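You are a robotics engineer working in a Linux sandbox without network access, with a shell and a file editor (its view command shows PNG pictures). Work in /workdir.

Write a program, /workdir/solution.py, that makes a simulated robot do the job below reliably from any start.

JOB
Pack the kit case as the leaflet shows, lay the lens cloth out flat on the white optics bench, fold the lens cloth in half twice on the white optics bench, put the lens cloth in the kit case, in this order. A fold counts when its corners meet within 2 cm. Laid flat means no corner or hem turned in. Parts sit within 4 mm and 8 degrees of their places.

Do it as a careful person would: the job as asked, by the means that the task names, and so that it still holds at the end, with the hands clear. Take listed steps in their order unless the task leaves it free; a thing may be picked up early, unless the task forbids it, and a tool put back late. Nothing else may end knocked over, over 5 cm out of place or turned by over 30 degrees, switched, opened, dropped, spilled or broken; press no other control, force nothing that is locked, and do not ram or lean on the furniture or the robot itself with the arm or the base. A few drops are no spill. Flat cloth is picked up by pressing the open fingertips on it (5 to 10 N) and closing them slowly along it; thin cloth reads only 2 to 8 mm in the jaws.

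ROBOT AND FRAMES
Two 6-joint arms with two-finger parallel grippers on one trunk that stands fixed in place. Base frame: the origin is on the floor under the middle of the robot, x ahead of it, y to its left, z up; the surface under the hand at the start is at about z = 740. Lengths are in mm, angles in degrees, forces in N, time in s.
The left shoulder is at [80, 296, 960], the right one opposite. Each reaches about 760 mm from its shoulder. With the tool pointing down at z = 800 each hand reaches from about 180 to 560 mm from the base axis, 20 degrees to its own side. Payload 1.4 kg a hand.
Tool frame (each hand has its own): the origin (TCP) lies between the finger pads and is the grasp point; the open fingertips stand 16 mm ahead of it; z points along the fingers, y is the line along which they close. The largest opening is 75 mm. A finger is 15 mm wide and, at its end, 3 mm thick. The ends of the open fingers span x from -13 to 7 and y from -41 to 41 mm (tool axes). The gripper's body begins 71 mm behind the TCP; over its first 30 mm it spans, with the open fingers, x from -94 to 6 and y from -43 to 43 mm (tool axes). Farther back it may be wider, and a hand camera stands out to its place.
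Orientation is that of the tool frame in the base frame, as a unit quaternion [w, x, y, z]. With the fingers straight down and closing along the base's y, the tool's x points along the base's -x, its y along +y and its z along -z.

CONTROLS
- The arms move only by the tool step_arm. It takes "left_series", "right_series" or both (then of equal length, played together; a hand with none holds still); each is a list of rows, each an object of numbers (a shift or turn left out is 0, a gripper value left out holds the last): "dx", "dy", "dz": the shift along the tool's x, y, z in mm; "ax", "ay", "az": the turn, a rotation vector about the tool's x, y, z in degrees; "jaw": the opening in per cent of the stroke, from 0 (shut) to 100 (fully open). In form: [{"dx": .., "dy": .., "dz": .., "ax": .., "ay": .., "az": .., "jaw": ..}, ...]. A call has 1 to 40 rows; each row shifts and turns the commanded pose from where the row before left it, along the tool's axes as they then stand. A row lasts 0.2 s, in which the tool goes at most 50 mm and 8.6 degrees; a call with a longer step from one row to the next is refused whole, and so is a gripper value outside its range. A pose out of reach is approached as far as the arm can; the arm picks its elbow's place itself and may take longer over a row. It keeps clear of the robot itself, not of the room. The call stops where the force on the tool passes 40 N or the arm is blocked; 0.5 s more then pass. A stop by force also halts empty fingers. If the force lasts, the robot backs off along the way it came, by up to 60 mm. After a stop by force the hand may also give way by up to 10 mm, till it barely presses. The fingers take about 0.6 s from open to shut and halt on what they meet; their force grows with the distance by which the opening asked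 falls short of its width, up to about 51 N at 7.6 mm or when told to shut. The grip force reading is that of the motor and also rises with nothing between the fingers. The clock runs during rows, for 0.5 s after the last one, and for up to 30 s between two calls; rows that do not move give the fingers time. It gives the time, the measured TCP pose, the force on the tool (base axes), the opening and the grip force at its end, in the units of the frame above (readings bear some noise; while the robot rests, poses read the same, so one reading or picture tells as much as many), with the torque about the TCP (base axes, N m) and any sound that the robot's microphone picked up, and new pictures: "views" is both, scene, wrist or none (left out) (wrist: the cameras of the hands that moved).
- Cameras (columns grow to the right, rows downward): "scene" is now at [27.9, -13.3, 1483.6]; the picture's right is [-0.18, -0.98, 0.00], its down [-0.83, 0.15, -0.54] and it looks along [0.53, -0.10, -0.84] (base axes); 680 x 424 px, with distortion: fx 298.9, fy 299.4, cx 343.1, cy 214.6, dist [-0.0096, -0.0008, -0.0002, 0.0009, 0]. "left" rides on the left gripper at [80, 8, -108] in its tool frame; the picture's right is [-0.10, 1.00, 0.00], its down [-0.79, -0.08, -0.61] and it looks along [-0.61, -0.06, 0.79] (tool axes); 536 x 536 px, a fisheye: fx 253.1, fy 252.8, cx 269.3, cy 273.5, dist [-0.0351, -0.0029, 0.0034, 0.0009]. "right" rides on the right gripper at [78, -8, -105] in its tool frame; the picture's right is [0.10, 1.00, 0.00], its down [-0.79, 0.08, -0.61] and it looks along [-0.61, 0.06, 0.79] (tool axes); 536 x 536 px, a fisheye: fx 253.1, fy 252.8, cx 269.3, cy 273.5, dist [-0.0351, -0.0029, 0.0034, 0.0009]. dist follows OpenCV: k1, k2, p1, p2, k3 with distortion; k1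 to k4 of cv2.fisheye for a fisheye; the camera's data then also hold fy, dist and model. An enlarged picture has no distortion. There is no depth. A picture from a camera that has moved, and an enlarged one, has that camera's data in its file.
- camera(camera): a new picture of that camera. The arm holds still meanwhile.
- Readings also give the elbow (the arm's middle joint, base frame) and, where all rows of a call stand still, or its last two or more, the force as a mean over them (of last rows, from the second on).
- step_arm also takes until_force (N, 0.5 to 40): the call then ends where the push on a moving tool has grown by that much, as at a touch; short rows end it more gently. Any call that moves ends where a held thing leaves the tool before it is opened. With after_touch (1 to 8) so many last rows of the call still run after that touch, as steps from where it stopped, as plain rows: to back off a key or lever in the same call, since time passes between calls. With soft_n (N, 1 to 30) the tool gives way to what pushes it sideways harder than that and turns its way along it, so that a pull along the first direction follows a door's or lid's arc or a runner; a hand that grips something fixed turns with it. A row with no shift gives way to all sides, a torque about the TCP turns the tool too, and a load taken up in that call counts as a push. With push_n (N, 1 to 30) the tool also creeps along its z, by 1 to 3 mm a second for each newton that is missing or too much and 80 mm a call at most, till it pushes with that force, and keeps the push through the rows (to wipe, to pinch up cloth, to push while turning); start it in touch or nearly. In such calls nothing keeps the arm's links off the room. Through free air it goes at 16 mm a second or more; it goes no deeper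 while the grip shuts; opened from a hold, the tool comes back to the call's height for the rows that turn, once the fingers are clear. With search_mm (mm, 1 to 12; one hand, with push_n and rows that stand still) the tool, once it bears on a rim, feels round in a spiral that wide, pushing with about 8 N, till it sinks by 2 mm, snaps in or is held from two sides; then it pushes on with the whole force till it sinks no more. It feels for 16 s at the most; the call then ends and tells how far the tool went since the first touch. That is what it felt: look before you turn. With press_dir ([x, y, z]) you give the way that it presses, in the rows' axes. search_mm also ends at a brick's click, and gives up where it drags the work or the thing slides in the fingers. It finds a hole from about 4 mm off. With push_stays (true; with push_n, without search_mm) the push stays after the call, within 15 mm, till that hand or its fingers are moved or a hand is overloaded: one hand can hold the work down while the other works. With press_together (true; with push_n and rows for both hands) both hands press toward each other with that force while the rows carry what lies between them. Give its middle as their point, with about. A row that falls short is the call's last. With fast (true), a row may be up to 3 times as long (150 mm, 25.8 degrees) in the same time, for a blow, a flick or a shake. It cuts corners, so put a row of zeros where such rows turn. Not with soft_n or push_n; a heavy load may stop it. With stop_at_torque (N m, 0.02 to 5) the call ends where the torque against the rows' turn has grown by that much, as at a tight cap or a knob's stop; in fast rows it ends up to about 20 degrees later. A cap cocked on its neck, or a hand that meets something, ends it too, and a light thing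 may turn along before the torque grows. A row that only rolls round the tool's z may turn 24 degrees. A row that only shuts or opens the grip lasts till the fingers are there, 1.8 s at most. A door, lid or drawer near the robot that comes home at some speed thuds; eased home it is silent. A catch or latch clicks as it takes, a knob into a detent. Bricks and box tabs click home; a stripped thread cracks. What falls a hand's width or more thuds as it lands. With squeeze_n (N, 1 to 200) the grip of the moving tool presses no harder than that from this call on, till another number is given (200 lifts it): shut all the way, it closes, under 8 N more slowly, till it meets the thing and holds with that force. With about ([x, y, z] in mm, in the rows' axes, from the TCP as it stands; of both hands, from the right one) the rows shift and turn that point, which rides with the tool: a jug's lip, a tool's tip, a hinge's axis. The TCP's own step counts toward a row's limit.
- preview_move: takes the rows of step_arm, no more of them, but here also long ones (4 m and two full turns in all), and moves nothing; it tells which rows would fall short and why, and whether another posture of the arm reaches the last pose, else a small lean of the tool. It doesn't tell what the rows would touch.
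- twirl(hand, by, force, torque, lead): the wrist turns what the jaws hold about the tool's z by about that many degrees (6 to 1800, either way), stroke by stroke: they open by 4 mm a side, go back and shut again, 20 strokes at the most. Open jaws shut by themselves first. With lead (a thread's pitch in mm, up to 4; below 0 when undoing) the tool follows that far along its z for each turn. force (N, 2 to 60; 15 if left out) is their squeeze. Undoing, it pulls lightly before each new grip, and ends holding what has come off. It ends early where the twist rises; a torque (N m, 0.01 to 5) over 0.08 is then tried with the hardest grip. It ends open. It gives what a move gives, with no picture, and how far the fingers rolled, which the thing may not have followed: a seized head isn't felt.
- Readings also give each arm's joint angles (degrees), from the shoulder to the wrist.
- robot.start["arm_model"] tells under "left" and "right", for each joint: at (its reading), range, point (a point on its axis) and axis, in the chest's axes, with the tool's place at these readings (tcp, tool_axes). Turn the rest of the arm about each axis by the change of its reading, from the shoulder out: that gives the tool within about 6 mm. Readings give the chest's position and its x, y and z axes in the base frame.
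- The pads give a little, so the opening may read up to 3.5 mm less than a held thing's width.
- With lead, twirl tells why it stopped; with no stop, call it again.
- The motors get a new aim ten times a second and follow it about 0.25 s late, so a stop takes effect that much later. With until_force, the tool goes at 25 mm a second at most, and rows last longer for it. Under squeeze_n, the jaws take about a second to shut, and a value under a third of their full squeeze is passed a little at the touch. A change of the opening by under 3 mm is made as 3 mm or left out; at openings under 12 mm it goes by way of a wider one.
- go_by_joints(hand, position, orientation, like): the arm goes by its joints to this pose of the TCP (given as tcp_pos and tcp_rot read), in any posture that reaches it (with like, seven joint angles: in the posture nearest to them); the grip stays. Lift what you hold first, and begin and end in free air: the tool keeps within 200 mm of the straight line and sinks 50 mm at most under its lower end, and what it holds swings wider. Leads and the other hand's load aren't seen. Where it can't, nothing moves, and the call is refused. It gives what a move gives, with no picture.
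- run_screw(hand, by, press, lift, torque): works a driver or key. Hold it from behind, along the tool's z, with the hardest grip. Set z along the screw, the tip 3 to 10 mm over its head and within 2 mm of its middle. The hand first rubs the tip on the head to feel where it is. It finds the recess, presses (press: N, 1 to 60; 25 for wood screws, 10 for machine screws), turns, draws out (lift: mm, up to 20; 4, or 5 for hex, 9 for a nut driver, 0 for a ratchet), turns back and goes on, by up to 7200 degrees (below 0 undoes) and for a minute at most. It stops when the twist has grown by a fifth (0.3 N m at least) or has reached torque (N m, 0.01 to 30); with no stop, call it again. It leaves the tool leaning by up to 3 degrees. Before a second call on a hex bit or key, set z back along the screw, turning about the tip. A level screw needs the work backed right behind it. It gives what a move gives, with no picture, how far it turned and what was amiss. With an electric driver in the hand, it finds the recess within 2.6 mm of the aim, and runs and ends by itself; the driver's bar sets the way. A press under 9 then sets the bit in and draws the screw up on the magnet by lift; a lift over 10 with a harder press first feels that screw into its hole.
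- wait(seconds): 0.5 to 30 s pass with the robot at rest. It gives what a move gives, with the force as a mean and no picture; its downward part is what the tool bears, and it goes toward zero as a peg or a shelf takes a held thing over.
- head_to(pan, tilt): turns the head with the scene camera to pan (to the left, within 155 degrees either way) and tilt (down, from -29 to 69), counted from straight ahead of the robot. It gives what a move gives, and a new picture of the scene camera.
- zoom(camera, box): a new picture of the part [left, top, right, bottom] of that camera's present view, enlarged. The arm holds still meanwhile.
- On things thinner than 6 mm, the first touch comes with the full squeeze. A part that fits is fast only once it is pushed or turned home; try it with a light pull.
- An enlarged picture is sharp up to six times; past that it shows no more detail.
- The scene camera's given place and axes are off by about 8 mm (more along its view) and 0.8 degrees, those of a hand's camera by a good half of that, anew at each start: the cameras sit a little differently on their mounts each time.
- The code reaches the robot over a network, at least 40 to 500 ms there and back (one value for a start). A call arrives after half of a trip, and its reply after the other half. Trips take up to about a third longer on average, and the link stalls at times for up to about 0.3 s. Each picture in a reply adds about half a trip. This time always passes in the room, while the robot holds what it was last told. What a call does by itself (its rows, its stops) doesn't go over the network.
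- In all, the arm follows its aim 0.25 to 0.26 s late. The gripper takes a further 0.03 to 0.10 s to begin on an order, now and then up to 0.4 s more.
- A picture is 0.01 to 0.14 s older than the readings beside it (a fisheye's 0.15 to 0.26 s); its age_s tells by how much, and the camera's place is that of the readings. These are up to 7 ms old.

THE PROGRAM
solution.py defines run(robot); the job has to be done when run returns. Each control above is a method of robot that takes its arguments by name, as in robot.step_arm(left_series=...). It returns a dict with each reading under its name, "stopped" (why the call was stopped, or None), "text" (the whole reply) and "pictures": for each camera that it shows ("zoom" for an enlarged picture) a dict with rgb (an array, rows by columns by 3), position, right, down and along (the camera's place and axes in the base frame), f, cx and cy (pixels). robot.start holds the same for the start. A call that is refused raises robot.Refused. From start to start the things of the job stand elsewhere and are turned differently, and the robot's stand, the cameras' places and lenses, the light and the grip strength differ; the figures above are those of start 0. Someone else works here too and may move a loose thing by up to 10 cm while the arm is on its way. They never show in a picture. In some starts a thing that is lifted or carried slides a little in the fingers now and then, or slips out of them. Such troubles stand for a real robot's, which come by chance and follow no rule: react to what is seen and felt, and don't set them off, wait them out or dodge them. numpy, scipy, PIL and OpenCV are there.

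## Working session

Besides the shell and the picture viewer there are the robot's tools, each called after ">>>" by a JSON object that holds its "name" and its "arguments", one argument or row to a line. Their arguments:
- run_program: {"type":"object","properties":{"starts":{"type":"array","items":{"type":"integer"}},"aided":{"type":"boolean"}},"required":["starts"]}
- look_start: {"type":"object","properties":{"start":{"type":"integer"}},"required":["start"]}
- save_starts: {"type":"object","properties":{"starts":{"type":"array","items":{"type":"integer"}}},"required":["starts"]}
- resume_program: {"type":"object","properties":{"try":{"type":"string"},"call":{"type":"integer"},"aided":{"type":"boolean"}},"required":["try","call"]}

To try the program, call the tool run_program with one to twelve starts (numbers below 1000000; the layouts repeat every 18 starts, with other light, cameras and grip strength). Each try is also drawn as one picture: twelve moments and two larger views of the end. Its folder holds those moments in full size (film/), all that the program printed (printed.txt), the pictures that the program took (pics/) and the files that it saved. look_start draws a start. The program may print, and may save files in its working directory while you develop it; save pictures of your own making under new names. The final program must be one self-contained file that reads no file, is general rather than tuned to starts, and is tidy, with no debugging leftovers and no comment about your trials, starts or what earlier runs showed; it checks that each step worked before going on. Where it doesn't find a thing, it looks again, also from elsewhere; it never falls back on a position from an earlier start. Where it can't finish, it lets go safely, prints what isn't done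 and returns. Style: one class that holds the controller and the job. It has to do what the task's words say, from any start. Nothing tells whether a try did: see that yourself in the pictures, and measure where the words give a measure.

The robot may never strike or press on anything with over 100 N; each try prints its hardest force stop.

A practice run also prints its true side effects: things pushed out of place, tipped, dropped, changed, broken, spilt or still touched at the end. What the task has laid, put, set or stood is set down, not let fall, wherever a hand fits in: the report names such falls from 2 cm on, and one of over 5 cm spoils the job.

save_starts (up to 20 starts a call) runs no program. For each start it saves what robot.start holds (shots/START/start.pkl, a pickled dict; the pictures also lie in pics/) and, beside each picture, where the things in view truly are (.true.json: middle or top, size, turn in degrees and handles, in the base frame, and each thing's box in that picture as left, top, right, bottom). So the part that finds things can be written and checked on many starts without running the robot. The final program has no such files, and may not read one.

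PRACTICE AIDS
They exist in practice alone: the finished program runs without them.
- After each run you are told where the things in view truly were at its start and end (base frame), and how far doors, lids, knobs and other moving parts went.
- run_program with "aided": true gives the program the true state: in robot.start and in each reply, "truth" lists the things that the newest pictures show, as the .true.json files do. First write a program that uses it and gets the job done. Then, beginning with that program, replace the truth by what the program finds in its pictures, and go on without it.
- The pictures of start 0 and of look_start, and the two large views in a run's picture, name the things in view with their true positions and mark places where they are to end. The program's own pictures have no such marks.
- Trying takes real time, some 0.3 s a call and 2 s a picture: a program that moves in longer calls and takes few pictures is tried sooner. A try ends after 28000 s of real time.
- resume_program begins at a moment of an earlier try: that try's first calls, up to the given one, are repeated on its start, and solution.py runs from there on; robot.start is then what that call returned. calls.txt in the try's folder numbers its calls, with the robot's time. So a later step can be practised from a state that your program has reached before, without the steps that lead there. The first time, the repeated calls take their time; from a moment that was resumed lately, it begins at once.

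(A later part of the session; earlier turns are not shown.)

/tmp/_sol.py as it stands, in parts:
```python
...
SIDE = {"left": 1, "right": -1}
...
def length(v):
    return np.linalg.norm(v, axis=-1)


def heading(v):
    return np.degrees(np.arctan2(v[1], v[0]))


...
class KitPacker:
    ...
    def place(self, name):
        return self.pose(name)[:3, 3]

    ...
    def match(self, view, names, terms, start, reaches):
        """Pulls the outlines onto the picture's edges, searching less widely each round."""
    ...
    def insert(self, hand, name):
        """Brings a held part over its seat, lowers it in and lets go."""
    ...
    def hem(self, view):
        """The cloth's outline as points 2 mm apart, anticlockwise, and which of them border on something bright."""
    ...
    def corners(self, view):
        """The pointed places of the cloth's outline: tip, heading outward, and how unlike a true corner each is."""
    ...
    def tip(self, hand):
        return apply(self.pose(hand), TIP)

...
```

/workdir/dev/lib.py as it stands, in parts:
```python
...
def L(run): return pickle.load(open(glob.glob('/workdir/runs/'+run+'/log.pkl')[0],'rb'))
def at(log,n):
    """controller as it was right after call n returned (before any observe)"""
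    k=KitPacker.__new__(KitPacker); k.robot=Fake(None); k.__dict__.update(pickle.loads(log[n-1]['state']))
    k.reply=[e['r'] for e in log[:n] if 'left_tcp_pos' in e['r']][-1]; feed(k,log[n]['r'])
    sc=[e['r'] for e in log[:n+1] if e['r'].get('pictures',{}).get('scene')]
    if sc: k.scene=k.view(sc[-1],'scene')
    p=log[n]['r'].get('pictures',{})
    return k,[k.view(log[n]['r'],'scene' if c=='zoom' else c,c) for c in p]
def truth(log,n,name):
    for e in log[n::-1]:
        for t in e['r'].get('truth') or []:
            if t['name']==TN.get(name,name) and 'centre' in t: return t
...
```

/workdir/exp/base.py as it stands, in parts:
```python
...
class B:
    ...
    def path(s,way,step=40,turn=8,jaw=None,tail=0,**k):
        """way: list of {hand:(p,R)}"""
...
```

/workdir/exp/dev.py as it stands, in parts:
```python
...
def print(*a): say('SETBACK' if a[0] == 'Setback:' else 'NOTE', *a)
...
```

View /workdir/dev/m.png

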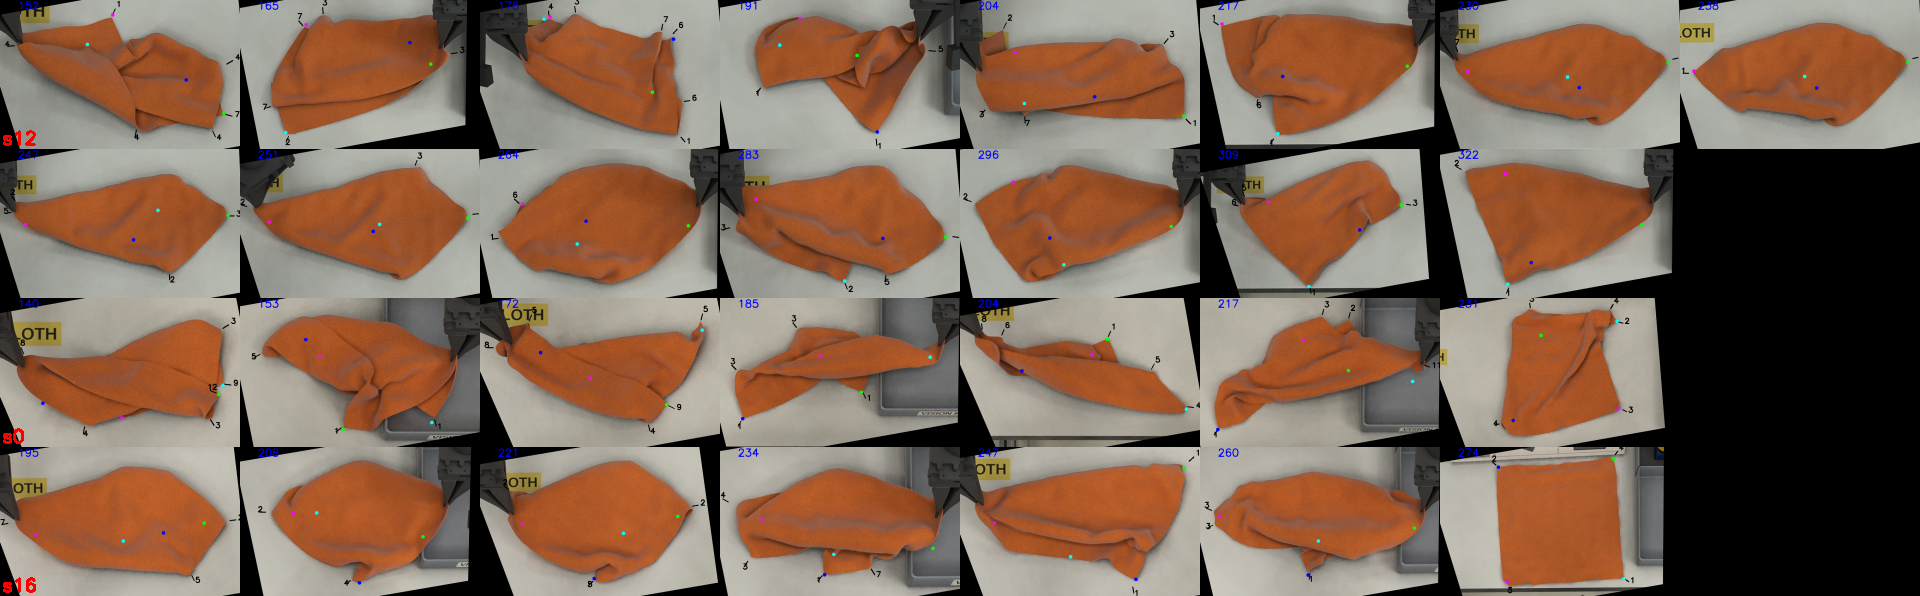

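```bash
cd /workdir
grep -h -E "^(268|269|270) " runs/056_start13/out.txt | cut -c1-100; grep -h -E "^110 " runs/056_start15/out.txt | cut -c1-100; python3 - <<'E'
import sys; sys.path.insert(0,'dev')
from lib import *
import re
D=[]
for d in sorted(glob.glob('/workdir/runs/056*'))+['/workdir/runs/050_start2','/workdir/runs/055_start2','/workdir/runs/061_start10','/workdir/runs/062_start10']:
    log=L(d.split('/')[-1])
    for l in open(d+'/out.txt'):
        m=re.match(r'CLOTH (\d+) open',l)
        if m:
            n=int(m.group(1)); k,vs=at(log,n); t=truth(log,n,'lens cloth'); k.robot=None
            c=np.array(t['own_corners'])+(k.place('case')-k.T['kit case']['centre'])*[1,1,0]
            held=[h for h in SIDE if abs(k.place(h)[1])<500 or k.place(h)[2]<900]
            D.append(dict(run=d.split('/')[-1],n=n,state={a:b for a,b in k.__dict__.items() if a not in('scene','reply')},view=vs[0],c=c,open=t['lies_open'],held=held))
pickle.dump(D,open('/workdir/dev/looks.pkl','wb')); print(len(D))
seen=set()
for e in D:
    if e['run'] in seen or e['open']>.3 or e['run'][:3]!='056': continue
    seen.add(e['run']); k=KitPacker.__new__(KitPacker); k.__dict__.update(e['state']); P=k.hem(e['view'])[0]; mid=P.mean(0)
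    cs=[c for c in k.corners(e['view']) if length(c.tip-mid)>100 and c.tip[1]<mid[1]]
    print(e['run'][9:],' '.join('%s d%d f%.1f a%d|'%('*'*int(length(e['c']-c.tip).min()<22),length(c.tip-mid),c.flaw,heading(c.tip-mid)) for c in cs))
E
```

```text
268 t589/912 l [333.8 141.9 808.6] yaw -93 tilt 6 F [-2  1  0] op 2.0    
268 t589/912 r [ 314.9 -108.1  806.8] yaw 86 tilt 6 F [ 1  1 -1] op 2.0    
269 t593/919 l [ 271.7  133.8 1077.9] yaw -86 tilt 37 F [ 0 -4  0] op 2.0    
269 t593/919 r [ 270.2 -139.7 1077.9] yaw 86 tilt 33 F [1 3 2] op 2.0    
270 t598/929 l [415.6   0.5 770.3] yaw -86 tilt 5 F [-1  0  0] op 2.0   stopped in row 23 (right han
110 t210/383 l [ 375.2 -156.6 1167.5] yaw -6 tilt 64 F [0 0 0] op 0.0   stopped in row 20 (left hand
172
0  d122 f1.4 a-75| * d108 f2.7 a-46|
1  d106 f7.3 a-105|  d125 f5.4 a-99| * d115 f0.6 a-68|
10 * d134 f2.4 a-45|  d104 f5.8 a-33|  d133 f1.8 a-65|
12  d126 f1.3 a-106| * d121 f0.7 a-75|
13 * d113 f1.3 a-162|  d108 f4.3 a-95| * d127 f0.6 a-63|
15  d117 f1.2 a-111| * d117 f0.6 a-74|
16  d128 f1.0 a-115| * d118 f0.3 a-87|
17  d125 f1.1 a-82| * d120 f6.2 a-58|
4 * d109 f6.6 a-40|  d123 f1.3 a-69| * d122 f6.0 a-45|
5  d130 f2.3 a-129| * d135 f0.8 a-102|
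6  d124 f0.9 a-124| * d116 f4.0 a-81|
9  d123 f1.5 a-98| * d127 f0.5 a-69|
```

```bash
cd /workdir; ls; wc -l src/*.py
```

```text
__pycache__
dev
exp
pics
runs
shots
solution.py
src
start0
  278 src/00_head.py
  376 src/10_core.py
  141 src/20_motion.py
  119 src/30_find.py
  242 src/40_pack.py
   83 src/50_see_cloth.py
  113 src/60_cloth.py
  128 src/70_spread.py
   80 src/80_fold.py
   42 src/90_run.py
 1602 total
```

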